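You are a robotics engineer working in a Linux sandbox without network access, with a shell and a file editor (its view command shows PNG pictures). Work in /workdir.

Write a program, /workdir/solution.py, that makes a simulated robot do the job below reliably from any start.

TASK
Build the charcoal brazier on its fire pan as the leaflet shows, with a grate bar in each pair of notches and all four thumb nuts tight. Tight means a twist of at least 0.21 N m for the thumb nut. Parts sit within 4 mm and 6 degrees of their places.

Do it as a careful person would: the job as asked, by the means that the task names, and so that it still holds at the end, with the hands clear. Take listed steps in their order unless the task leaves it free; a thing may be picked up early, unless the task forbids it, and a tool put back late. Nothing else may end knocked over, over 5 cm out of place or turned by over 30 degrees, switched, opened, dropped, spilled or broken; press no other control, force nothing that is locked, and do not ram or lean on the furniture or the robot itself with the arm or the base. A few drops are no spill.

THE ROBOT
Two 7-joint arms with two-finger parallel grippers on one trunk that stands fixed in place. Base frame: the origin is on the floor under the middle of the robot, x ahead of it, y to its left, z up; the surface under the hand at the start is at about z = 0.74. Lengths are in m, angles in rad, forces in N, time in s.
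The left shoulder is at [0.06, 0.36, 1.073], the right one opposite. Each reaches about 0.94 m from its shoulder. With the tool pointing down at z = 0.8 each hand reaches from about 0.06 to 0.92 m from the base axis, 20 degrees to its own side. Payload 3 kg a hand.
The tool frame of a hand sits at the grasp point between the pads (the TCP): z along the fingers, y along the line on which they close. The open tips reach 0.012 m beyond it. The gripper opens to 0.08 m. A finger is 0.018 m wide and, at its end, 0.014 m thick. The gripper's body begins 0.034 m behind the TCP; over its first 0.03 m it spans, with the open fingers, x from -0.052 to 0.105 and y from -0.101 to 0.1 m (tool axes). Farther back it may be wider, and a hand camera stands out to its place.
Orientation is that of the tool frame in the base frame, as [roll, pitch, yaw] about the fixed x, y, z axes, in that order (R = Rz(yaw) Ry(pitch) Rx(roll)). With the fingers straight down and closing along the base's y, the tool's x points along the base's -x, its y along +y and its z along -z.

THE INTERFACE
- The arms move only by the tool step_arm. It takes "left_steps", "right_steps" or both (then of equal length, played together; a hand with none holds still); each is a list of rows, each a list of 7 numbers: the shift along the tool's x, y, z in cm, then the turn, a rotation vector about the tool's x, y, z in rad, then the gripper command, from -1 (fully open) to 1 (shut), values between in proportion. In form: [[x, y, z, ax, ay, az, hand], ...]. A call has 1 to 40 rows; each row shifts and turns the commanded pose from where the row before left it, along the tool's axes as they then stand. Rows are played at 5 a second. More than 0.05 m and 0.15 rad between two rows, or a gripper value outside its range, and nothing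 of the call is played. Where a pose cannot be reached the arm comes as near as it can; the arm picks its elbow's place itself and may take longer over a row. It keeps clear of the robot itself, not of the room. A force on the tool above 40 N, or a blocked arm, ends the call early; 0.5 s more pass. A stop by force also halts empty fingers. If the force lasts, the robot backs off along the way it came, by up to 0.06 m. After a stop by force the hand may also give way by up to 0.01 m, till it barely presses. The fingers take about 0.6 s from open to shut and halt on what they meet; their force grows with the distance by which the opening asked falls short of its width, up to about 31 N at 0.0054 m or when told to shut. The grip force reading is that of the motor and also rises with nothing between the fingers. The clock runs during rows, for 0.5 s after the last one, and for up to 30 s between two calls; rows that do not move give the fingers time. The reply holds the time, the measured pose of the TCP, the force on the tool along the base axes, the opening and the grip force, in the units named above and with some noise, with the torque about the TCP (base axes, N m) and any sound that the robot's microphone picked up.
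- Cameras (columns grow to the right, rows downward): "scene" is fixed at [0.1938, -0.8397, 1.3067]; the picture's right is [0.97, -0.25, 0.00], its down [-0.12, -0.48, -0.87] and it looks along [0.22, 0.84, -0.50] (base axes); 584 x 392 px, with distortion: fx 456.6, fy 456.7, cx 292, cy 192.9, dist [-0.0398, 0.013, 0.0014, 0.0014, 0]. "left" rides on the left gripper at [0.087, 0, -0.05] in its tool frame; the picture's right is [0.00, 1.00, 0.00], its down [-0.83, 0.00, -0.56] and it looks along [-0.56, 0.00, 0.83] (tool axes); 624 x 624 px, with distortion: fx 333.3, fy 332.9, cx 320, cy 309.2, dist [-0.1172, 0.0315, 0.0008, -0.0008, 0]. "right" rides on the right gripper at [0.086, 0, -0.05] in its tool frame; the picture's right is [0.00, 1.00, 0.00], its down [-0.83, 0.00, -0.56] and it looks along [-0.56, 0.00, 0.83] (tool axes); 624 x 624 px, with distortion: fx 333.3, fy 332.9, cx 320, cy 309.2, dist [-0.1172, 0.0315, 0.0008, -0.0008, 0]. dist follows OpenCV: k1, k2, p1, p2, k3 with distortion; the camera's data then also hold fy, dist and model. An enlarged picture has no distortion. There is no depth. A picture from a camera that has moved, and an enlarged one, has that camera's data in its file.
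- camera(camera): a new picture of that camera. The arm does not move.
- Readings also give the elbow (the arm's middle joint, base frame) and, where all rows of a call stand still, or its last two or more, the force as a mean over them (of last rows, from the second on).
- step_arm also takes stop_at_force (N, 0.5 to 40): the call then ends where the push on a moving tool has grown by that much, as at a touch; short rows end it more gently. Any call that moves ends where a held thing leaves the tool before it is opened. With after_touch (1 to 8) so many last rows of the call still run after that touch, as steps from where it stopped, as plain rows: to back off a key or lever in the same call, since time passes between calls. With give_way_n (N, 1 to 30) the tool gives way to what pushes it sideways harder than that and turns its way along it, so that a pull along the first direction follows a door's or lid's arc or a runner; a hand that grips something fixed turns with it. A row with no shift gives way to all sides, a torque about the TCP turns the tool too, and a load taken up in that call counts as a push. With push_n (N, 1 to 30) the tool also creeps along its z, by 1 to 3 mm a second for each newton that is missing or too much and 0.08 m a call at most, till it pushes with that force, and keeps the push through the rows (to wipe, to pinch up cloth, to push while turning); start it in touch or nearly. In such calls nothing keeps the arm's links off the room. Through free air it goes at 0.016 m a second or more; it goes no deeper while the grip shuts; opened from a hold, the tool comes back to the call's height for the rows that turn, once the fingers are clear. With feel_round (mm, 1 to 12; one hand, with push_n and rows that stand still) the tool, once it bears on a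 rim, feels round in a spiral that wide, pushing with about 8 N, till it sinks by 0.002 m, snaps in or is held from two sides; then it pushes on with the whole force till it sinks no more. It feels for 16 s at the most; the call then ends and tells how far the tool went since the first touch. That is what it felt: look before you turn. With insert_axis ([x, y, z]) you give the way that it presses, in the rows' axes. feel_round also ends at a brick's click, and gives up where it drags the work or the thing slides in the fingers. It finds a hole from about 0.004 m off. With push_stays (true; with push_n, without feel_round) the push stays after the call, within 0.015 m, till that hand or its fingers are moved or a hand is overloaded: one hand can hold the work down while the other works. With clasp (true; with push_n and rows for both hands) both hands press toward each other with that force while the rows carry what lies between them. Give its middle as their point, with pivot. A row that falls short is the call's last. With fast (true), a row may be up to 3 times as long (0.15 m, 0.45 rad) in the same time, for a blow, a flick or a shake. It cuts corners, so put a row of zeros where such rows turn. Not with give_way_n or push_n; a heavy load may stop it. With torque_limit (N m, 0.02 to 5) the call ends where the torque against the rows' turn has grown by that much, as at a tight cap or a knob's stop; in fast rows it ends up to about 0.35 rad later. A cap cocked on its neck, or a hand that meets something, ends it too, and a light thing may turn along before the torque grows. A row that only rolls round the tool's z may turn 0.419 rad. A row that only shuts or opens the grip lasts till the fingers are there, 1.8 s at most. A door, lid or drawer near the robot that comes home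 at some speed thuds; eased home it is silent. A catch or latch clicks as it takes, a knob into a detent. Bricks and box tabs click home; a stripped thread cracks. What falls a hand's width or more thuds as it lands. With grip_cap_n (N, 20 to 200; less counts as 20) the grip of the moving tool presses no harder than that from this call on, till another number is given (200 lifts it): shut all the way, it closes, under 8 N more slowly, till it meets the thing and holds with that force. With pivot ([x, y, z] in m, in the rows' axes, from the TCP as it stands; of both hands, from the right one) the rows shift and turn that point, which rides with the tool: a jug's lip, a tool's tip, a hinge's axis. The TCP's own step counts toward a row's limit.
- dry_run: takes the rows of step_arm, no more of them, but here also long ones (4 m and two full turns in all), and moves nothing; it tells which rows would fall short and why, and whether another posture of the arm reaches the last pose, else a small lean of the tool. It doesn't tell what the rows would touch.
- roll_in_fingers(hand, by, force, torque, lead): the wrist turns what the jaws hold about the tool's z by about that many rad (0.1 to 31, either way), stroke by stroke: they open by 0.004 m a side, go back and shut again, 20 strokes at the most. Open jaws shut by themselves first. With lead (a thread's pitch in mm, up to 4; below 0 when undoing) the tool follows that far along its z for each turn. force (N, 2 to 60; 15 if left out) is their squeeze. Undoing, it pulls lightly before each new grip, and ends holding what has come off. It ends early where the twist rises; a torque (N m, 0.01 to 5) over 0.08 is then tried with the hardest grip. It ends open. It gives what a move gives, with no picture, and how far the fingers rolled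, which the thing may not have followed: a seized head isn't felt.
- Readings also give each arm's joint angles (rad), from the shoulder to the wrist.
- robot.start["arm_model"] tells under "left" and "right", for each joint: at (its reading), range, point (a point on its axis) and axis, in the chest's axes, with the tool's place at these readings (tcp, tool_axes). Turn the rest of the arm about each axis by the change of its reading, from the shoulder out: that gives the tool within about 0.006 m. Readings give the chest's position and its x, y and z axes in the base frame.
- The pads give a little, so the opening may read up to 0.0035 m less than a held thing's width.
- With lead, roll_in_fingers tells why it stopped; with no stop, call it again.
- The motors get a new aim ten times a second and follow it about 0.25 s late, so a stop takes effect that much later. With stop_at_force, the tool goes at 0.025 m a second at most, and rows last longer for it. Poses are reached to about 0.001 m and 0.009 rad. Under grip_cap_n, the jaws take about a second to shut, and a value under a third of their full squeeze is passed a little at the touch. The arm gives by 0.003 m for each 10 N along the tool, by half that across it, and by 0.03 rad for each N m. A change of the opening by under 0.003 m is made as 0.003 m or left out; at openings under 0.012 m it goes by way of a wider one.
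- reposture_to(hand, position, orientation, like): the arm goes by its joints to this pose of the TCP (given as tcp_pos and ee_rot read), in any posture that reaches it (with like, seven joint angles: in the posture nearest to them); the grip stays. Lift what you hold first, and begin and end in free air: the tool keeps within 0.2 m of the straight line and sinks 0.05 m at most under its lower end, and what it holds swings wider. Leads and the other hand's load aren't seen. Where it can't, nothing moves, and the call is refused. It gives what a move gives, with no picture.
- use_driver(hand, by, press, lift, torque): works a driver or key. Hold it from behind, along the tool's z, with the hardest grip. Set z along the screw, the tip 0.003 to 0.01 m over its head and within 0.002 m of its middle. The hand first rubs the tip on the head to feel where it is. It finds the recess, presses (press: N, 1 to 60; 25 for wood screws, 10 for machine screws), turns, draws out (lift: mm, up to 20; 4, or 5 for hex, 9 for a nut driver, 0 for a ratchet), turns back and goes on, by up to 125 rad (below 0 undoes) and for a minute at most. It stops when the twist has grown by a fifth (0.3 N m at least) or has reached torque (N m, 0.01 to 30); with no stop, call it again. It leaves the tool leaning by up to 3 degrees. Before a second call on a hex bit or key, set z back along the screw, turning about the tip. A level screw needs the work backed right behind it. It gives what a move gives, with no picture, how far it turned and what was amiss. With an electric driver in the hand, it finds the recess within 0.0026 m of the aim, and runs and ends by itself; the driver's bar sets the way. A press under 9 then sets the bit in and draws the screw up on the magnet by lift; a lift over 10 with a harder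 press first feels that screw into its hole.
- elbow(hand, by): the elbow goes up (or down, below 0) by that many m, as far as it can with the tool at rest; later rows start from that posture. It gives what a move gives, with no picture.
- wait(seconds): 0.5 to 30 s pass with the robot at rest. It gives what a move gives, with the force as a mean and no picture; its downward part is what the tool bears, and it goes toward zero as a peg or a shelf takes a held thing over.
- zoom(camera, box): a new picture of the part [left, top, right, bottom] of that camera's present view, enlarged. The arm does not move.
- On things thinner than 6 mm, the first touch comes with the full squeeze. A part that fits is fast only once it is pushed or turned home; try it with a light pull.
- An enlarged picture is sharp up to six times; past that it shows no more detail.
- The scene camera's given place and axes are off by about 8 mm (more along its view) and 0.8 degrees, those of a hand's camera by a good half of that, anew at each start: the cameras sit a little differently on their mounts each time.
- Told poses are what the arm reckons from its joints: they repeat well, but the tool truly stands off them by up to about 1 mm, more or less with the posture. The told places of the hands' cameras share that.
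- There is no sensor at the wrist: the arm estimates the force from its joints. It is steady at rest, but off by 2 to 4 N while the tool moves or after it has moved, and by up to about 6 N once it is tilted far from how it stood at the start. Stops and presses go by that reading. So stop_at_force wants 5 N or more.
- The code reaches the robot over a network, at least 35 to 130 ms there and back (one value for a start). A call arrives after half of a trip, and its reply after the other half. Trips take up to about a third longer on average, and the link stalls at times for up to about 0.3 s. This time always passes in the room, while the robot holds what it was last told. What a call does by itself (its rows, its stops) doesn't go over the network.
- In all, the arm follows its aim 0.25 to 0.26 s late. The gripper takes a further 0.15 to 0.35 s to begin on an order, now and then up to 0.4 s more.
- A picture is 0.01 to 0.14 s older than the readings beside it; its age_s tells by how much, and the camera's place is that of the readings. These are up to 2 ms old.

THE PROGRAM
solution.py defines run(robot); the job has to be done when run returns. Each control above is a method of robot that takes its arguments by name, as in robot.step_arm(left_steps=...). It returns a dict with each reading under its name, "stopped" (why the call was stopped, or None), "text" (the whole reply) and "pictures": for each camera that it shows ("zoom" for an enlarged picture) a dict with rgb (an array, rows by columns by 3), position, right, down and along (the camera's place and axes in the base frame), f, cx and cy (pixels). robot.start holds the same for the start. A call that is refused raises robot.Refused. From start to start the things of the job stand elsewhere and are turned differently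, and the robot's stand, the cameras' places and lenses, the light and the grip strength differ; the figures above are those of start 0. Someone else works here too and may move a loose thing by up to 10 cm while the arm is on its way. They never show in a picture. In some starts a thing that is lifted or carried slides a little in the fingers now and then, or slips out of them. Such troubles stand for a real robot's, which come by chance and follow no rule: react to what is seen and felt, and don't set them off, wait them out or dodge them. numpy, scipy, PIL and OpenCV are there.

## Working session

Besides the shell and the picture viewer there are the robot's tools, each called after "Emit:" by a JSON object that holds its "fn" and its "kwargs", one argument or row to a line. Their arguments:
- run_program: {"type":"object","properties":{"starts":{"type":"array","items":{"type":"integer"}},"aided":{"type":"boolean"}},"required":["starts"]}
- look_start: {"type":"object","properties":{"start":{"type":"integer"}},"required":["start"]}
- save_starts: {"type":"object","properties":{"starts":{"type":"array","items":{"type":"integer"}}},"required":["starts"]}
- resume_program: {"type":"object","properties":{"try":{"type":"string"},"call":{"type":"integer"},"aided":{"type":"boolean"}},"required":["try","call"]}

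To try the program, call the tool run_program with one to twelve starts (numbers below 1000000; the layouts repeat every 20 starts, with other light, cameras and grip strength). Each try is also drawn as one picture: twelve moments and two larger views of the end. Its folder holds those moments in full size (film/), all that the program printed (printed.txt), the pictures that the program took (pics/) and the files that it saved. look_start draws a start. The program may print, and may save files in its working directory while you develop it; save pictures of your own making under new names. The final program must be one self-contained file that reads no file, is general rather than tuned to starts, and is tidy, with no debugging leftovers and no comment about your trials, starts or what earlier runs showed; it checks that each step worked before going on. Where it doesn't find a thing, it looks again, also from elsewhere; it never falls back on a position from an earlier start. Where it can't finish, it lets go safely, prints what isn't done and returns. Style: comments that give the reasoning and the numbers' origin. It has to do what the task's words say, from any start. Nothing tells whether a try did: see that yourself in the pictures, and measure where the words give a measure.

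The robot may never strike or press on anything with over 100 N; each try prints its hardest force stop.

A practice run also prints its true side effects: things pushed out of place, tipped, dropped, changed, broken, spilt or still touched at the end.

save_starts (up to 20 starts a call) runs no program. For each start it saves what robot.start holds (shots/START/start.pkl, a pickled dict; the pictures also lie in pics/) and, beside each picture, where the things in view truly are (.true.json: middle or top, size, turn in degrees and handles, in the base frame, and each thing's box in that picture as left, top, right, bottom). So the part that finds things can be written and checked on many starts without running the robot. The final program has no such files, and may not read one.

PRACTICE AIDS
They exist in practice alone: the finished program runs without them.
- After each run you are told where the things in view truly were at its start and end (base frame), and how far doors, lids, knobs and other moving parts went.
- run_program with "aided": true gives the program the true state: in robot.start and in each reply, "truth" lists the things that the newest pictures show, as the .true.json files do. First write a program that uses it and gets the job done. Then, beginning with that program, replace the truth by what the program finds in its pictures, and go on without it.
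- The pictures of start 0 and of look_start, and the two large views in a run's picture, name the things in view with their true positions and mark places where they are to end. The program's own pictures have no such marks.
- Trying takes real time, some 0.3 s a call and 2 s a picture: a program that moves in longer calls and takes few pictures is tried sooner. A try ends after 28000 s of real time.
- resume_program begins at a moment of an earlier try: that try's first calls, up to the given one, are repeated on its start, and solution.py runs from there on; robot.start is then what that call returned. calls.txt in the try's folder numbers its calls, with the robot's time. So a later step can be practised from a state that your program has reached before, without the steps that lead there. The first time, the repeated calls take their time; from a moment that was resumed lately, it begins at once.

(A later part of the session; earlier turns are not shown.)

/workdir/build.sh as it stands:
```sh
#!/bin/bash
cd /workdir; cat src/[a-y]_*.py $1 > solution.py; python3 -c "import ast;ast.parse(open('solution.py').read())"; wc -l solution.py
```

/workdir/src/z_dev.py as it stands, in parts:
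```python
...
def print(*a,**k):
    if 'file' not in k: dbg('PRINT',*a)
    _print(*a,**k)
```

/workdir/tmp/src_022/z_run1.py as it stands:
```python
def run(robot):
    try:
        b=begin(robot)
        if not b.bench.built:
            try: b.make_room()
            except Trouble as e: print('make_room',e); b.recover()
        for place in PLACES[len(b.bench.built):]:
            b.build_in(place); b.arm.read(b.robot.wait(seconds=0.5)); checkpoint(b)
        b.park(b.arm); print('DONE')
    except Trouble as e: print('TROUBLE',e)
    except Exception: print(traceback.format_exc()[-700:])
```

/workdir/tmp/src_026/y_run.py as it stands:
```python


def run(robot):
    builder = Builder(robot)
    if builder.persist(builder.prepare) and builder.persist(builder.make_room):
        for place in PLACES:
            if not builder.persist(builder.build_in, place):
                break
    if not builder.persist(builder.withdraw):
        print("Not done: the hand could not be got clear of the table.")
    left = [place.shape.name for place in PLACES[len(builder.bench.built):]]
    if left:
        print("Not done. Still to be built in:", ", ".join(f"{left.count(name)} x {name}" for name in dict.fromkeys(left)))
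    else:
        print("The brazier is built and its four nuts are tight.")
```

```bash
cd /workdir && sed -n 461,903p src/f_build.py; cat src/y_run.py
```

```text
        arm, shape = self.arm, self.arm.held.shape
        seat = T @ inv(arm.held.T)
        self.travel(shift(seat, [0, 0, 0.06]))
        # The rack's slots are 14 mm deep; a plate that lands beside its slot is tried a little to each side.
        for across in (0, 1.5, -1.5, 0) if shape in PLATES else (0,):
            aim = seat @ pose(0, across * MM)
            if self.lower(aim, 0.04, arm.approach(aim, [0.04])) < 8 * MM:
                break
        self.release()
        self.bench.loose.append(Thing(shape, T))

    def grip_anew(self):
        """Stand a plate that has slid or pivoted in the middle of the pan, which levels it, and grip it again as before."""
        arm, shape = self.arm, self.arm.held.shape
        spot = self.bench.pan.T @ pose(z=PAN_FLOOR + shape.half[2], yaw=np.pi / 2)
        seat = min((spot @ turn @ inv(arm.held.T) for turn in turns(shape)), key=arm.strain)
        self.travel(shift(seat, [0, 0, 0.04]))
        self.lower(seat, 0.04)
        arm.play(arm.still(8), push_n=8)
        arm.grip(HANDLING[shape].opening)
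        arm.approach(seat, [2 * MM, 0])
        arm.grip(0)
        arm.rise(0.025, stride=0.01)

    def set_in(self, goal):
        """Bring the held part to a pose in the pan's frame; it is still held afterwards."""
        arm, shape = self.arm, self.arm.held.shape
        rest = THREAD if shape is NUT else 0
        entry = HANDLING[shape].entry - rest
        insert = self.thread_on if shape in (POST, NUT) else self.slot_in
        for again in (False, True):
            if again:
                self.measure_pan(yaw_of(self.bench.pan.T @ goal))
            pan = self.bench.pan.T
            target = pan @ shift(goal, [0, 0, rest])
            hover = shift(target @ inv(arm.held.T), [0, 0, entry + 0.04])
            # A flat part is measured beside or behind the pan, since it stands out best against the table.
            x, y = goal[:2, 3]
            aside = pan[:3, :2] @ ((0, np.sign(y) * BESIDE[1] - y) if y else (BESIDE[0] - x, 0))
            if shape in (POST, *PLATES) or not self.visit(shift(hover, aside)):
                self.travel(hover)
            if (self.measure_held() or again) and shape in PLATES:
                self.grip_anew()
                self.travel(hover)
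                self.measure_held()
            seat = target @ inv(arm.held.T)
            if room(hand_boxes(arm.opening)[6:], seat, cloud(self.bench.brazier())) < MM:
                raise Trouble(f"the {shape.name} has slid too far in the fingers")
            self.travel(shift(seat, [0, 0, entry + 0.036]))
            if insert(seat, entry):
                return
            arm.rise(seat[2, 3] + entry + 0.01 - arm.T[2, 3], stride=5 * MM)
        raise Trouble(f"the {shape.name} does not go into its place")

    def reach_round(self, place, height):
        """Put the open fingers round a post or a nut that is on its stud, that far above its place.
        Returns whether there is room for that."""
        how = HANDLING[place.shape]
        # The room is judged a little higher, since the fingertips come close to a plate or a rail on purpose.
        raised = Thing(place.shape, shift(place.T, [0, 0, max(THREAD, height + 3 * MM)]))
        pan = self.bench.pan.T
        choice = self.choose([Thing(place.shape, pan @ raised.T)], raised)
        if not choice:
            return False
        turn = pose(yaw=yaw_of(inv(pan @ place.T) @ choice[0].T))
        self.measure_pan()
        pick = self.bench.pan.T @ shift(place.T, [0, 0, height]) @ turn @ how.grasp
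        self.arm.asked = how.opening + 4 * MM  # so that a twisted post fits in as well
        self.travel(shift(pick, [0, 0, 0.05]))
        self.arm.approach(self.arm.levelled(pick), [0.04, 0.03, 0])
        return True

    # ------------------------------------------------------------ the nuts

    def holds_fast(self, yaw):
        """Turn the nut between the fingers with the hardest grip, across that yaw. While it follows,
        the opening stays that of its flats. Once it takes some 0.4 N m, the fingers ride over its
        corners, and the opening swings by 0.25 mm each way every 30 degrees. It reads in steps of
        up to 0.4 mm, so what counts is that it does so twice running and in time."""
        arm, openings = self.arm, []
        arm.move(pose(*arm.T[:3, 3], yaw + 0.5))
        arm.grip(0)
        for _ in range(12):
            arm.play([[0, 0, 0, 0, 0, np.radians(5), 1]])
            openings.append(arm.opening)
        arm.grip(HANDLING[NUT].opening)
        first, second = np.fft.rfft(np.reshape(openings, (2, 6)))[:, 1] / 3
        return (first * second.conjugate()).real > (0.16 * MM) ** 2

    def screw_down(self, height):
        """Run down the nut that is between the fingers, that high above the rail, and tighten it."""
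        arm, arm.held = self.arm, None
        to_go = 2 * np.pi * (height + MM) / PITCH
        easy = yaw_of(arm.T)  # rolling may leave the wrist at the end of its range
        for _ in range(16):
            reply = arm.roll(np.clip(to_go, 4, 31), TWIST)
            to_go -= reply["fingers rolled"]
            # Rolling takes the hand down faster than the nut, and a fingertip that met the rail would drag the brazier.
            arm.rise(NUT_TOP + max(to_go * PITCH / (2 * np.pi) + 2 * MM, 4 * MM) - arm.told[2, 3])
            if arm.opening < HANDLING[NUT].width or to_go < -20:
                break
            if (reply["stopped"] or to_go < 4) and self.holds_fast(easy):
                return arm.rise(0.04, stride=0.02)
        raise Trouble("the thumb nut does not come tight")

    def turn_over(self):
        """Pass the held nut to the other hand, which takes it from the far side and so has it the other way up.
        The hands meet level and face to face, to one side of the brazier, with their fingers crossed."""
        how, giver = HANDLING[NUT], self.arm
        taker = next(arm for arm in self.arms if arm is not giver)
        y = self.bench.pan.at[1] - np.copysign(0.25, self.bench.pan.at[1])
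        for arm, back in ((giver, 0), (taker, 0.1)):
            grasp = pose(0.5, y, CRUISE, 0, arm.sign * np.pi / 4, -arm.sign * np.pi / 2) @ how.grasp
            arm.swing(grasp @ pose(z=back), [0.3, 0, 0.1, 2.4, 1.85, 1.3, (arm.sign - 1) * np.pi / 4])
        taker.grip(how.opening)
        # Far from the pan the calibration is no better than the told poses.
        taker.move(taker.T @ inv(taker.told) @ grasp, stride=0.01)
        taker.grip(0)
        if how.holds(taker.opening):
            taker.held, taker.gripped = Thing(NUT, inv(how.grasp)), taker.opening
            self.arm, giver.held = taker, None
        idle = taker if self.arm is giver else giver
        idle.grip(how.opening)
        idle.move(idle.T @ pose(z=0.1), stride=0.02)
        idle.park()
        self.arm.unwind()

    # ------------------------------------------------------------ choosing, and making room

    def ways(self, part, place, obstacles):
        """The ways to take a part with room for the hand and to set it in its place: (cost, arm, part,
        its pose, the place in the pan's frame), the last two turned as suits the wrist."""
        how, pan, found = HANDLING[part.shape], self.bench.pan.T, []
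        # Folded up close to its foot, an arm has no room to swing the hand round a nut.
        swing = 1.3 if place.shape is NUT else 1
        for arm in self.arms:
            goal = min((place.T @ turn for turn in turns(part.shape)), key=lambda T: arm.strain(pan @ T @ how.grasp))
            for turn in turns(part.shape):
                pick = part.T @ turn @ how.grasp
                strain = max(arm.strain(pick), swing * arm.strain(pan @ goal @ how.grasp))
                gap = room(hand_boxes(how.opening), pick, obstacles) if strain < 1 else 0
                if gap > 2.5 * MM:
                    cost = strain + 3 * MM / gap + 0.15 * (arm is not self.arm) + 0.15 * self.bench.doubt(arm, pick)
                    found.append((cost, arm, part, part.T @ turn, goal))
        return found

    def choose(self, parts, place):
        """The easiest of these parts and its goal, with the arm for it at work; or None."""
        grasp = HANDLING[place.shape].grasp
        ways = [way for part in parts for way in self.ways(part, place, self.bench.obstacles(part))]
        # A part that was dropped onto the brazier is in the way of the others, so it goes first.
        for _, arm, part, T, goal in sorted(ways, key=lambda way: way[0] - (way[2].at[2] > TABLE_Z + 0.1))[:12]:
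            if self.can_visit(arm, T @ grasp, self.bench.pan.T @ goal @ grasp):
                part.T = T
                return part, goal
        return None

    def free_spots(self, part, grasp, stance, suits):
        """Poses on the table, the nearest and easiest first, where the arm can put a part and that suit."""
        arm, half = self.arm, part.shape.half
        # All but a post will still lie there when the walls are up.
        obstacles = cloud(self.bench.things(but=part, finished=part.shape.kind is not POST))
        spots = [pose(x, y, TABLE_Z, yaw) @ stance for x in np.arange(0.31, 0.72, 0.03)
                 for y in np.arange(*self.bench.ground[:, 1], 0.03) for yaw in np.arange(8) * np.pi / 4]
        for T in sorted(spots, key=lambda T: arm.strain(T @ grasp) + apart(T, part.T)[0]):
            if (arm.strain(T @ grasp) < 0.9 and self.bench.bears(Thing(part.shape, T))
                    and room([np.array([-half, half])], T, obstacles) > 25 * MM
                    and room(hand_boxes(HANDLING[part.shape].opening), T @ grasp, obstacles) > 8 * MM
                    and arm.wrist_room(T @ grasp, obstacles) > 8 * MM and suits(T, obstacles)):
                yield T

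    def shunt(self, part, grasps, stance, suits):
        """Move a part by one of the grasps to a spot that suits, where it is to rest as stance says
        (its pose at the origin). Returns whether there was a way."""
        obstacles, boxes = self.bench.obstacles(part), hand_boxes(HANDLING[part.shape].opening)
        grasps = [grasp for grasp in grasps if room(boxes, part.T @ grasp, obstacles) > 4 * MM]
        ways = []
        for arm in sorted(self.arms, key=lambda arm: arm.strain(part.T)):
            folds = [(arm.fold(part.T @ grasp), arm, grasp) for grasp in grasps if arm.strain(part.T @ grasp) < 1.15]
            ways += sorted(folds, key=lambda way: way[0])[:16]
        for _, arm, grasp in sorted(ways, key=lambda way: way[0]):
            if self.can_visit(arm, part.T @ grasp):
                for spot in itertools.islice(self.free_spots(part, grasp, stance, suits), 8):
                    if self.can_visit(arm, part.T @ grasp, spot @ grasp):
                        self.take(part, grasp)
                        self.set_down(spot)
                        return True
        return False

    def handy(self, part, place, obstacles):
        return any(way[0] < 1.2 for way in self.ways(part, place, obstacles))

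    def bring_out(self, part, place):
        """Move a part that is cramped, or out of the fitting arm's reach, to a better spot."""
        return self.shunt(part, rough_grasps(part.shape), pose(z=part.shape.half[2]),
                          lambda T, obstacles: self.handy(Thing(part.shape, T), place, obstacles))

    def stand_up(self, fallen, place):
        """Stand a fallen post on either end; where the leaning hand has no room, lay it down elsewhere first."""
        for turn in turns(FALLEN):
            fallen.T = fallen.T @ turn
            if self.shunt(fallen, [LEANING], pose(z=POST.half[2]) @ inv(TOPPLED),
                          lambda T, obstacles: self.handy(Thing(POST, T @ TOPPLED), place, obstacles)):
                self.bench.loose[-1] = Thing(POST, self.bench.loose[-1].T @ TOPPLED)
                return True
        leanings = [turn @ LEANING for turn in turns(FALLEN)]
        return self.shunt(fallen, rough_grasps(FALLEN), pose(z=FALLEN.half[2]),
                          lambda T, obstacles: self.has_room(Thing(FALLEN, T), leanings, obstacles, 8 * MM, 0.7))

    def has_room(self, part, grasps, obstacles, gap, strain=1):
        """Whether one of these grasps leaves the hand that gap, and an arm reaches it with that strain."""
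        boxes = hand_boxes(HANDLING[part.shape].opening)
        return any(room(boxes, T, obstacles) > gap and any(arm.strain(T) < strain and arm.wrist_room(T, obstacles) > gap
                                                           for arm in self.arms) for T in part.T @ np.array(grasps))

    def drag(self, part):
        """Where a part lies hard by another or right at an arm's foot, the hand cannot get across it.
        Drag it to where it can; returns whether there was a way."""
        shape, obstacles, judged = part.shape, self.bench.obstacles(part), {}
        gap = min(4 * MM, room(shape.boxes, part.T, obstacles) - MM)

        def graspable(T):
            if cell(T) not in judged:
                judged[cell(T)] = self.has_room(Thing(shape, T), rough_grasps(shape), obstacles, 8 * MM, 0.85)
            return judged[cell(T)]

        ways = [(arm, press, opening, steps) for opening, press, steps in presses(shape)
                for arm in sorted(self.arms, key=lambda arm: arm.strain(part.T @ press))]
        for arm, press, opening, steps in sorted(ways, key=lambda way: way[0].fold(part.T @ way[1])):
            def free(T, arm=arm, opening=opening, press=press):
                return (arm.strain(T @ press) < 1.3 and arm.wrist_room(T @ press, obstacles) > 5 * MM
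                        and room(hand_boxes(opening), T @ press, obstacles) > 3 * MM
                        and room(shape.boxes, T, obstacles) > gap and self.bench.bears(Thing(shape, T)))

            paths = spread(part.T, steps, free) if free(part.T) else []
            path = next((path for path in paths if len(path) > 2 and graspable(path[-1])), None)
            if path and self.can_visit(arm, path[0] @ press, path[-1] @ press):
                self.stroke(part, opening, [T @ press for T in path])
                return True
        return False

    def topple(self, wheel):
        """Push over a nut that stands on its rim, by its upper third and if possible toward its collar,
        so that it ends upright. Returns whether there was a way."""
        obstacles, boxes = self.bench.obstacles(wheel), hand_boxes(4 * MM)
        ways = []
        for way, slant, tilt, turn in itertools.product((0, np.pi), (0, 0.5, -0.5), (0, 0.3, -0.3), turns(NUT)):
            push, hand = wheel.T @ pose(yaw=way + slant), pose(yaw=yaw_of(self.bench.pan.T)) @ turn @ pose(tilt=tilt)
            # The shut fingertips stand out from the hand's axis by 9 to 18 mm.
            path = [shift(hand, apply(push, [x, 0, 21 * MM + dip(tilt)])) for x in (38 * MM, -2 * MM)]
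            gap = min(room(NUT.boxes, push @ pose(-10 * MM), obstacles), *(room(boxes, T, obstacles) for T in path))
            if gap > 2.5 * MM:
                cost = way / 10 + abs(slant) + abs(tilt) + 3 * MM / gap
                ways += [(cost + arm.strain(path[0]), arm, path) for arm in self.arms if arm.strain(path[0]) < 1.15]
        for _, arm, path in sorted(ways, key=lambda way: way[0])[:24]:
            if self.can_visit(arm, *path):
                self.stroke(wheel, 4 * MM, path)
                return True
        return False

    def stroke(self, part, opening, path):
        """Lead the fingertips along a path of poses, 4.5 mm lower, and see what that has done to the part."""
        arm, before = self.arm, part.T
        self.bench.misses.append((arm, path[0], part.at))
        arm.asked = max(opening, 30 * MM)
        self.travel(shift(path[0], [0, 0, 0.1]))
        self.relocate(part, 8 * MM)
        # The arm gives by 3 mm for each 10 N, and under 15 N the pads take a part along.
        path = [arm.levelled(shift(part.T @ inv(before) @ T, [0, 0, -4.5 * MM])) for T in path]
        arm.asked = opening
        # A stroke that is cut short still helps; the survey tells how much.
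        arm.play(arm.rows(path, 4 * MM, start=arm.approach(path[0], [0.03, 8 * MM])), stop_at_force=32)
        arm.rise(0.05, stride=0.02)
        self.survey()

    def slide_brazier(self, part):
        """The last resort for a part that lies hard by the walls: slide the brazier away from it, by the middle
        of a wall or a rail. It stays within the 5 cm that a thing may be moved. Returns whether there was a way."""
        bench, pan = self.bench, self.bench.pan
        at = apply(inv(pan.T), part.at)[:2]
        outside = np.abs(at) - PAN.half[:2]
        axis = outside.argmax()
        way = -0.04 * np.sign(at[axis]) * pan.T[:3, axis]
        others = [thing for thing in (*bench.loose, bench.rack, bench.leaflet) if thing and thing is not part]
        if (not -0.02 < outside[axis] < 0.08 or np.linalg.norm(self.slid + way) > 0.045
                or room(PAN.boxes, shift(pan.T, way), cloud(others)) < 5 * MM):
            return False
        handles = [built for built in bench.built if built.shape in (RAIL, *PLATES) and abs(built.at[axis]) > 0.05]
        for handle, arm, turn in itertools.product(handles, self.arms, turns(RAIL)):
            how = HANDLING[handle.shape]
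            hold = handle.T @ turn @ pose(z=how.grasp[2, 3])
            if (room(hand_boxes(how.opening), hold, cloud(bench.built)) > MM and arm.strain(pan.T @ hold) < 0.85
                    and self.can_visit(arm, pan.T @ hold, shift(pan.T @ hold, way))):
                self.measure_pan()
                arm.asked = how.opening
                self.travel(shift(pan.T @ hold, [0, 0, 0.05]))
                arm.approach(arm.levelled(pan.T @ hold), [0.03, 0])
                arm.grip(0)
                self.slid = self.slid + way
                arm.move(shift(arm.T, way), stride=2 * MM)
                self.release()
                self.pan_for = {arm: shift(T, way) for arm, T in self.pan_for.items()}
                pan.T = self.pan_for[arm]
                self.recover()
                return True
        return False

    def make_room(self):
        """Move away what the finished walls would keep the hand from."""
        now, then = cloud(self.bench.fixtures()), cloud(self.bench.fixtures(finished=True))
        later = [part for part in self.bench.loose if part.shape in (BAR, RAIL, *LYING_NUTS) and self.bench.misses_at(part) < 3]
        for part in later:
            plain = [turn @ HANDLING[part.shape].grasp for turn in turns(part.shape)]
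            if any(self.has_room(part, grasps, now, gap) and not self.has_room(part, grasps, then, gap)
                   for grasps in (plain, rough_grasps(part.shape)) for gap in (3 * MM, 6 * MM)):
                self.bring_out(part, next(place for place in PLACES if place.shape is part.shape.kind))

    def pick_for(self, place):
        """Choose a loose part for a place, after moving one to where it can be taken if need be."""
        for _ in range(5):
            alike = [part for part in self.bench.loose if part.shape.kind is place.shape]
            parts = [part for part in alike if part.shape not in (FALLEN, WHEEL)]
            choice = self.choose(parts, place)
            if choice:
                return choice
            fallen = [part for part in alike if part.shape is FALLEN]
            if place.shape in PLATES or not (
                    any(self.bring_out(part, place) for part in parts)
                    or any(self.stand_up(part, place) for part in fallen)
                    or any(self.topple(part) for part in alike if part.shape is WHEEL)
                    or any(self.drag(part) for part in parts + fallen)
                    or any(self.slide_brazier(part) for part in alike)):
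                break
        self.bench.forgive()
        raise Trouble(f"no {place.shape.name} was found that can be taken")

    # ------------------------------------------------------------ the job

    def put_back(self):
        """Return the held part to where it came from or, if this arm cannot, to a free spot."""
        shape, grasp = self.arm.held.shape, inv(self.arm.held.T)
        spots = [self.origin @ turn for turn in turns(shape)]
        if shape not in PLATES:
            spots += itertools.islice(self.free_spots(Thing(shape, self.origin), grasp, pose(z=shape.half[2]),
                                                      lambda T, obstacles: True), 4)
        obstacles, boxes = cloud(self.bench.things()), hand_boxes(HANDLING[shape].opening)
        spots = (T for T in spots if room(boxes, T @ grasp, obstacles) > 2 * MM and self.plan(T @ grasp))
        self.set_down(next(spots, self.origin))

    def free_hand(self):
        """Let go, draw the hand up out of the work and go home."""
        arm = self.arm
        if arm.held:
            self.put_back()
        if arm.asked == 0:
            arm.grip(arm.opening + 10 * MM)
        arm.rise(LOW + 0.07 - arm.T[2, 3], stride=0.01)
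        arm.unwind()

    def recover(self):
        """Get the hand free and find out anew where everything is."""
        arm = self.arm
        self.free_hand()
        try:
            self.measure_pan()
        except Trouble:
            self.find_pan()
            self.measure_pan()
        self.survey()
        self.use(arm)

    def square_posts(self):
        """Plates and bars may twist the posts on their studs; the shutting fingers turn them back.
        The fingertips take only the top 3 mm of the 4 by which a post stands above the plates."""
        for place in PLACES[:4]:
            for _ in range(3):
                post = self.inspect(place)
                if not post or misplacement(post, place)[1] < np.radians(2.5) or not self.reach_round(place, 14 * MM):
                    break
                self.arm.grip(0)
                self.release()

    def fit_part(self, place, stray):
        """Set a part in its place: the stray one that lies there badly, else a loose one."""
        shape = place.shape
        # Loose posts may stand in the way of this, so it is tried again till the first wall goes up.
        if place in PLACES[:5] and not stray:
            self.make_room()
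        if stray and shape is NUT:
            height = max(0, stray.at[2] - place.at[2])
            if not self.reach_round(place, height):
                raise Trouble("the thumb nut cannot be reached on its stud")
            return self.screw_down(height)
        choice = self.choose([Thing(shape, self.bench.pan.T @ stray.T)], place) if stray else self.pick_for(place)
        if not choice:
            raise Trouble(f"the {shape.name} lies badly and cannot be taken again")
        part, goal = choice
        # The pan is measured with the hand turned as it will be, so that most of the arm's errors cancel.
        self.measure_pan(yaw_of(self.bench.pan.T @ goal))
        self.take(part, HANDLING[shape].grasp)
        if part.shape is UPTURNED:
            self.turn_over()
            raise Trouble("the thumb nut lay upside down")
        self.set_in(goal)
        return self.screw_down(THREAD) if shape is NUT else self.release()

    def build_in(self, place, again):
        found = None
        if again:
            self.recover()
            if place.shape in PLATES:
                self.square_posts()
            found = self.inspect(place)
        if found:
            # The survey may have taken the same part for a loose one.
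            middle = apply(self.bench.pan.T, found.at)
            self.bench.loose = [part for part in self.bench.loose if np.linalg.norm(part.at - middle) > 0.02]
        # The first rail hides two of the posts and keeps the fingers off them.
        if place is PLACES[12] and not found:
            self.square_posts()
        # A nut may look right and yet not be tight.
        if not sits_well(found, place) or place.shape is NUT:
            self.fit_part(place, found)
            found = self.inspect(place)
        if not sits_well(found, place):
            raise Trouble(f"the {place.shape.name} does not sit in its place")
        self.bench.note_built(found, self.origin)

    def withdraw(self, again):
        """Leave the table with empty hands."""
        self.free_hand()
        for arm in self.arms:
            arm.unwind()

    def persist(self, step, *arguments):
        """Do a step, and do it again after a mishap; returns whether it worked out."""
        for attempt in range(TRIES):
            try:
                step(*arguments, again=attempt > 0)
                return True
            except (Trouble, self.robot.Refused) as trouble:
                print(f"Setback: {trouble}.")
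        return False


def run(robot):
    builder = Builder(robot)
    if builder.persist(builder.prepare):
        for place in PLACES:
            if not builder.persist(builder.build_in, place):
                break
    if not builder.persist(builder.withdraw):
        print("Not done: the hand could not be got clear of the table.")
    left = [place.shape.name for place in PLACES[len(builder.bench.built):]]
    if left:
        print("Not done. Still to be built in:", ", ".join(f"{left.count(name)} x {name}" for name in dict.fromkeys(left)))
    else:
        print("The brazier is built and its four nuts are tight.")
```

```bash
cd /workdir && cat src/z_dev.py src/z_inj.py src/z_run1.py; cat lg.sh
```

```text
# ---- development hooks
import re, pickle, time, os, sys, traceback
import warnings; warnings.simplefilter('ignore')
np.set_printoptions(precision=4, suppress=True, linewidth=200)
_ws=[]; _gf=[0]; _log=open('dbg.txt','w'); _n=[0]; _B=[None]; _calls=[0]
_p0=print; _odd=set()
def dbg(*a): _p0(f'[{_calls[0]}]',*a,file=_log,flush=True)
def p6(T): return np.r_[T[:3,3]*1000,np.degrees(angles(T))].round(1)
def dump(view): return dict(view.__dict__, arm=view.arm.side, fields={})
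_fit=fit
def fit(views,shape,T,freedom,screens=(),about=None,step=MM):
    R,m=_fit(views,shape,T,freedom,screens,about,step)
    who=sys._getframe(1).f_code.co_name
    if who=='<genexpr>': who='relocate'
    quiet=who in ('sight_stud','fit_held')
    if who=='sight_stud' and sys._getframe(2).f_code.co_name!='calibrate': _marks.append(round(m,2))
    if who not in ('search','update','fit_held') and not (who=='sight_stud' and sys._getframe(2).f_code.co_name=='calibrate'):
        _n[0]+=1; A=T if about is None else about
        if not quiet: dbg(f'  fit#{_n[0]}',who,shape.name,f'{m:.2f}',p6(inv(A)@R@inv(T)@A))
        ims=[]
        for v in views[:3]:
            im=((v.rgb/255.)**0.75*255).astype(np.uint8); e=v.edges_of(shape,R,screens)
            for u,w in v.project(apply(R,e[:,:3])): cv2.circle(im,(int(u*16),int(w*16)),16,(0,255,255),-1,cv2.LINE_AA,4)
            ims.append(im)
        cv2.imwrite(f'fit{_n[0]:03d}.jpg',np.hstack(ims)[:,:,::-1])
        if m<0.6 or who=='inspect': pickle.dump(([dump(v) for v in views],shape.name,T,freedom,[(s.shape.name,s.T) for s in screens],about,step,R,m),open(f'fit{_n[0]:03d}.pkl','wb'))
    return R,m
class Spy:
    def __init__(s,r): s.r=r; s.start=r.start; s.Refused=r.Refused
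    def __getattr__(s,k):
        f=getattr(s.r,k)
        def g(**kw):
            r=f(**kw); _calls[0]+=1
            if k=='step_arm' and _B[0] and _B[0].arm: _gf[0]=r.get(_B[0].arm.side+'_grasp_force')
            if k=='step_arm' and _B[0] and _B[0].arm: _ws.append(r.get(_B[0].arm.side+'_width'))
            if k=='dry_run':
                if 'every row' not in r['text']: dbg('  dry',sys._getframe(4).f_code.co_name,re.sub(r' hand would fall short| \(1 is at the shoulder\)','',r['text'])[:130])
            elif k not in ('camera','zoom'):
                a=_B[0].arm.side if _B[0] and _B[0].arm else 'left'
                if (r['stopped'] and 'changed by as much' not in r['stopped']) or k not in ('step_arm','wait','reposture_to') or 'push_n' in kw or 'sound' in r['text'] or 'short' in r['text'] or 'leant' in r['text'] or 'heard' in r['text']:
                    t=' '.join(l for l in r['text'].split('\n') if not l.startswith(('left_','right_','chest','time_s')))
                    t=re.sub(r'(left|right) joints allow a turn[^\]]*\]','',t).replace("the force on the tool changed by as much as was asked; the commanded pose now lies on the row's line, as far along as the tool got",'FORCE')
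                    dbg('  ',k,a,'p',np.array(r[a+'_tcp_pos']),'F',r[a+'_contact_force'],'w',r[a+'_width'],'|',t[:330])
            if r.get('truth') and k=='camera':
                _B[0].truth=r['truth']; a=_B[0].arm
                for t in r['truth']:
                    key=(t['name'],*np.round(t['centre'],2))
                    if t.get('tilt') is not None and 3<t['tilt']%90<87 and not (a and a.held) and 'leaflet' not in t['name'] and key not in _odd: _odd.add(key); dbg('  ODD',t['name'],t['centre'],t['yaw'],t['tilt'])
                if a and a.held:
                    c=[t for t in r['truth'] if t['name'].split()[-1]==a.held.shape.name.split()[-1] and np.linalg.norm(t['centre']-a.T[:3,3])<0.08]
                    if c: dbg('  true in hand',(apply(inv(a.told),c[0]['centre'])*1000).round(1),'tilt',c[0].get('tilt'))
            return r
        return g
def traced(cls,name,after=None):
    f=getattr(cls,name)
    def g(s,*a,**k):
        t0=time.process_time()
        try: r=f(s,*a,**k)
        except Trouble as e: dbg(name,'TROUBLE',e); raise
        dbg(name,*(after(s,r,*a) if after else ()),f'{time.process_time()-t0:.0f}s')
        return r
    setattr(cls,name,g)
traced(Builder,'calibrate',lambda s,r:(s.arm.side,p6(s.bench.pan.T),(s.arm.errors*1000).round(1)))
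traced(Bench,'update',lambda s,r,v:([(t.shape.name[:7],*(t.at[:2]*1000).round().astype(int).tolist()) for t in s.loose],))
traced(Builder,'take',lambda s,r,p,g:(s.arm.side,p.shape.name,p6(p.T)[[0,1,3]],'w',s.arm.opening,'g',_gf[0],'F',s.arm.force,'q',s.arm.joints.round(1)))
_off=[]
def _lo(s,r,*a):
    o=list(_off); _off.clear(); return (round(r*1000,1),o,p6(inv(a[0])@s.arm.T),s.arm.force)
traced(Builder,'lower',_lo)
traced(Builder,'inspect',lambda s,r,*a:(r and p6(inv(a[0].T)@r.T),))
traced(Builder,'holds_fast',lambda s,r,*a:(r,[round((w-0.027)*1e4) for w in _ws[-13:-1]]))
traced(Builder,'shunt',lambda s,r,*a:(r,a[0].shape.name,p6(a[0].T)))
traced(Builder,'grip_anew')
traced(Builder,'slide_brazier',lambda s,r,*a:(r,a[0].shape.name,p6(inv(s.bench.pan.T)@a[0].T)[:4]))
_rel=Builder.release
def release(s):
    if sys._getframe(1).f_code.co_name=='slide_brazier': dbg('  slid force',s.arm.force,s.arm.opening)
    return _rel(s)
Builder.release=release
traced(Builder,'topple',lambda s,r,*a:(r,p6(a[0].T)))
traced(Builder,'locate_plate',lambda s,r,*a:(p6(a[0].T),))
traced(Builder,'drag',lambda s,r,*a:(r,p6(a[0].T)))
traced(Builder,'stroke',lambda s,r,*a:(a[1],p6(a[2][0]),p6(a[2][-1])))
traced(Builder,'set_down',lambda s,r,*a:(p6(a[0]),))
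traced(Builder,'set_in',lambda s,r,*a:([round(w*1e4) for w in _ws[-12:]],))
traced(Builder,'probe',lambda s,r,*a:(r,round((s.arm.T[2,3]-a[0][2,3])*1000,1),s.arm.force))
traced(Builder,'stand_up',lambda s,r,*a:(r,p6(a[0].T)))
traced(Builder,'reach_round',lambda s,r,*a:(r,))
traced(Arm,'unwind',lambda s,r:(s.side,))
traced(Builder,'pick_for')
traced(Builder,'turn_over',lambda s,r,*a:(s.arm.side,s.arm.opening))
traced(Builder,'detours',lambda s,r,*a:([[(T[:2,3]*1000).round().tolist() for T in w] for w in r[:1]],len(r)))
traced(Builder,'find_pan',lambda s,r,*a:(p6(s.bench.pan.T),))

_rows=Arm.rows
def rows(s,targets,*a,**k):
    s.aim=targets[-1]; return _rows(s,targets,*a,**k)
Arm.rows=rows
_play=Arm.play
def play(s,rows,**o):
    r=_play(s,rows,**o)
    if VERBOSE and s.held and sys._getframe(2).f_code.co_name=='approach': _off.append(p6(inv(s.aim)@s.T)[:2].tolist())
    return r
Arm.play=play
VERBOSE=False
SHAPES={x.name:x for x in (POST,WIND,SIDE,BAR,RAIL,NUT,STUD,PAN,RACK,LEAFLET,FALLEN,UPTURNED,WHEEL)}
def _th(t): return None if t is None else (t.shape.name,t.T)
def _un(t): return None if t is None else Thing(SHAPES[t[0]],t[1])
def checkpoint(b):
    e=b.bench
    pickle.dump(dict(start={k:b.robot.start[k] for k in ('arm_model','chest position')},arms=[(a.errors,a.asked,b.pan_for.get(a)) for a in b.arms],arm=b.arms.index(b.arm),
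      ground=e.ground,bench=([_th(t) for t in (e.pan,e.leaflet,e.rack)],[_th(t) for t in e.loose],[_th(t) for t in e.built],[i for i,x in enumerate(SLOTS) if any(x is y for y in e.slots)])),open(f'ck{_calls[0]}.pkl','wb'))
    dbg('checkpoint',len(e.built))
def resumed(robot):
    folder,call,*real=open('/workdir/resume.txt').read().replace('recover','').split(); _calls[0]=int((real or [call])[0])
    d=pickle.load(open(f'/workdir/runs/{folder}/ck{call}.pkl','rb'))
    spy=Spy(robot); spy.start={**robot.start,**d['start']}
    b=Builder(spy); _B[0]=b
    for a,(er,asked,pan) in zip(b.arms,d['arms']): a.errors,a.asked,b.pan_for[a]=er,asked,pan
    b.arm=b.arms[d['arm']]; e=b.bench; x,l,bu,sl=d['bench']
    e.pan,e.leaflet,e.rack=[_un(t) for t in x]; e.loose=[_un(t) for t in l]; e.built=[_un(t) for t in bu]; e.slots=[SLOTS[i] for i in sl]
    P=np.vstack([apply(t.T,t.shape.skin)[:,:2] for t in e.loose+[e.pan]]); e.ground=d.get('ground',np.array([P.min(0),P.max(0)]))
    return b
def begin(robot):
    if robot.start['time_s']>1: return resumed(robot)
    b=Builder(Spy(robot)); _B[0]=b; b.persist(b.prepare); b.arm.read(b.robot.wait(seconds=0.5)); checkpoint(b); return b

_marks=[]
def _pm(s,r,*a):
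    m=list(_marks); _marks.clear(); return (p6(s.bench.pan.T)[[0,1,3]],m,f'#{_n[0]}')
traced(Builder,'measure_pan',_pm)
_fh=fit_held
def fit_held(views,shape,T,slide):
    R,m=_fh(views,shape,T,slide); _n[0]+=1
    dbg(f'  fit#{_n[0]} held',f'{m:.2f}',p6(T)[[0,2]],'->',p6(R))
    ims=[]
    for v in views:
        im=((v.rgb/255.)**0.75*255).astype(np.uint8); e=v.edges_of(shape,v.hand@R)
        for u,w in v.project(apply(v.hand@R,e[:,:3])): cv2.circle(im,(int(u*16),int(w*16)),16,(0,255,255),-1,cv2.LINE_AA,4)
        ims.append(im)
    cv2.imwrite(f'fit{_n[0]:03d}.jpg',np.hstack(ims)[:,:,::-1])
    pickle.dump(([dump(v) for v in views],shape.name,T,slide,[],None,None,R,m),open(f'fit{_n[0]:03d}.pkl','wb'))
    return R,m

_grip=Arm.grip
def grip(s,o):
    r=_grip(s,o); return r
_print=print
def print(*a,**k):
    if 'file' not in k: dbg('PRINT',*a)
    _print(*a,**k)

# ---- fault injection for testing the recoveries
import random
_rng=random.Random(); _due=[None]; P_DROP={NUT:0.6,BAR:0.25}; P_SLIDE=0
_take=Builder.take
def take(s,part,grasp):
    _due[0]=None
    if part.shape in PLATES and _rng.random()<P_SLIDE:
        up,tilt=_rng.uniform(0.004,0.011),_rng.choice((0,0,0.05,-0.05)); dbg('INJECT slide',round(up*1000,1),tilt)
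        _take(s,part,grasp@pose(0,0,up,0,tilt)); s.arm.held.T=pose(0,0,up,0,tilt)@s.arm.held.T; return
    _take(s,part,grasp)
    if part.shape not in PLATES and grasp is HANDLING[part.shape].grasp and part.shape is not UPTURNED and _rng.random()<P_DROP.get(part.shape,0): _due[0]=_rng.uniform(0.15,1)
Builder.take=take
_play2=Arm.play
def play(s,rows,**o):
    if s.held and _due[0] and len(rows)>6:
        k=int(_due[0]*len(rows)); _due[0]=None; name=s.held.shape.name; _play2(s,rows[:max(k,1)],exact=False); s.held=None
        dbg('INJECT drop',name,p6(inv(_B[0].bench.pan.T)@s.T)[:4]); s.grip(s.opening+0.014); s.grip(0)
        raise Trouble(f"the {name} was let go")
    return _play2(s,rows,**o)
Arm.play=play
def persist(s,step,*arguments):
    lost=0
    for attempt in range(12):
        try: step(*arguments,again=attempt>0); return True
        except (Trouble,s.robot.Refused) as trouble:
            dbg('PRINT',trouble); lost+='was found' in str(trouble)
            if lost>=2: break
    return False
Builder.persist=persist
def run(robot):
    try:
        _rng.seed(int(robot.start['pictures']['scene']['rgb'].astype(int).sum())); b=begin(robot); failed=[]
        for i,place in enumerate(PLACES):
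            if not b.persist(b.build_in,place):
                failed.append(i); dbg('FAILED',i)
                if place.shape not in (BAR,NUT): break
            b.arm.read(b.robot.wait(seconds=0.5)); checkpoint(b)
        b.persist(b.withdraw); print('END',len(b.bench.built),failed)
    except Exception: print(traceback.format_exc()[-900:])
def run(robot):
    try:
        b=begin(robot)
        if robot.start['time_s']>1 and 'recover' in open('/workdir/resume.txt').read(): b.recover()
        for place in PLACES[len(b.bench.built):STOP]:
            if not b.persist(b.build_in,place): print('FAILED'); break
            b.arm.read(b.robot.wait(seconds=0.5)); checkpoint(b)
        b.persist(b.withdraw); print('END',len(b.bench.built))
    except Exception: print(traceback.format_exc()[-900:])
STOP=18
#!/bin/bash
# lg.sh run [from-call] [to-call] [width]
awk -v n=${2:-0} -v m=${3:-99999} '{c=$1; gsub(/[\[\]]/,"",c); if (c+0>=n && c+0<=m) print}' runs/$1/dbg.txt | grep -v "relocate\|fit#.* inspect\|update\|pick_for [0-9]\|set_in [0-9]\|checkpoint\|PRINT" | sed 's/  */ /g; s/\[ /[/g; s/ [0-9]*s$//; s/ q \[.*//; s/stopped in row . (.* hand): //; s/the force on the tool changed by.*/FORCE/; s/the [a-z]* tool went since the first touch/went/' | cut -c1-${4:-170}
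```

```bash
cd /workdir && cp -r src tmp/src_044 && ./build.sh "src/z_dev.py src/z_inj.py" && cd tmp && ../py -c "
import sys; sys.path.insert(0,'/workdir')
import solution; print('ok')"
```

```text
2112 solution.py
ok
```

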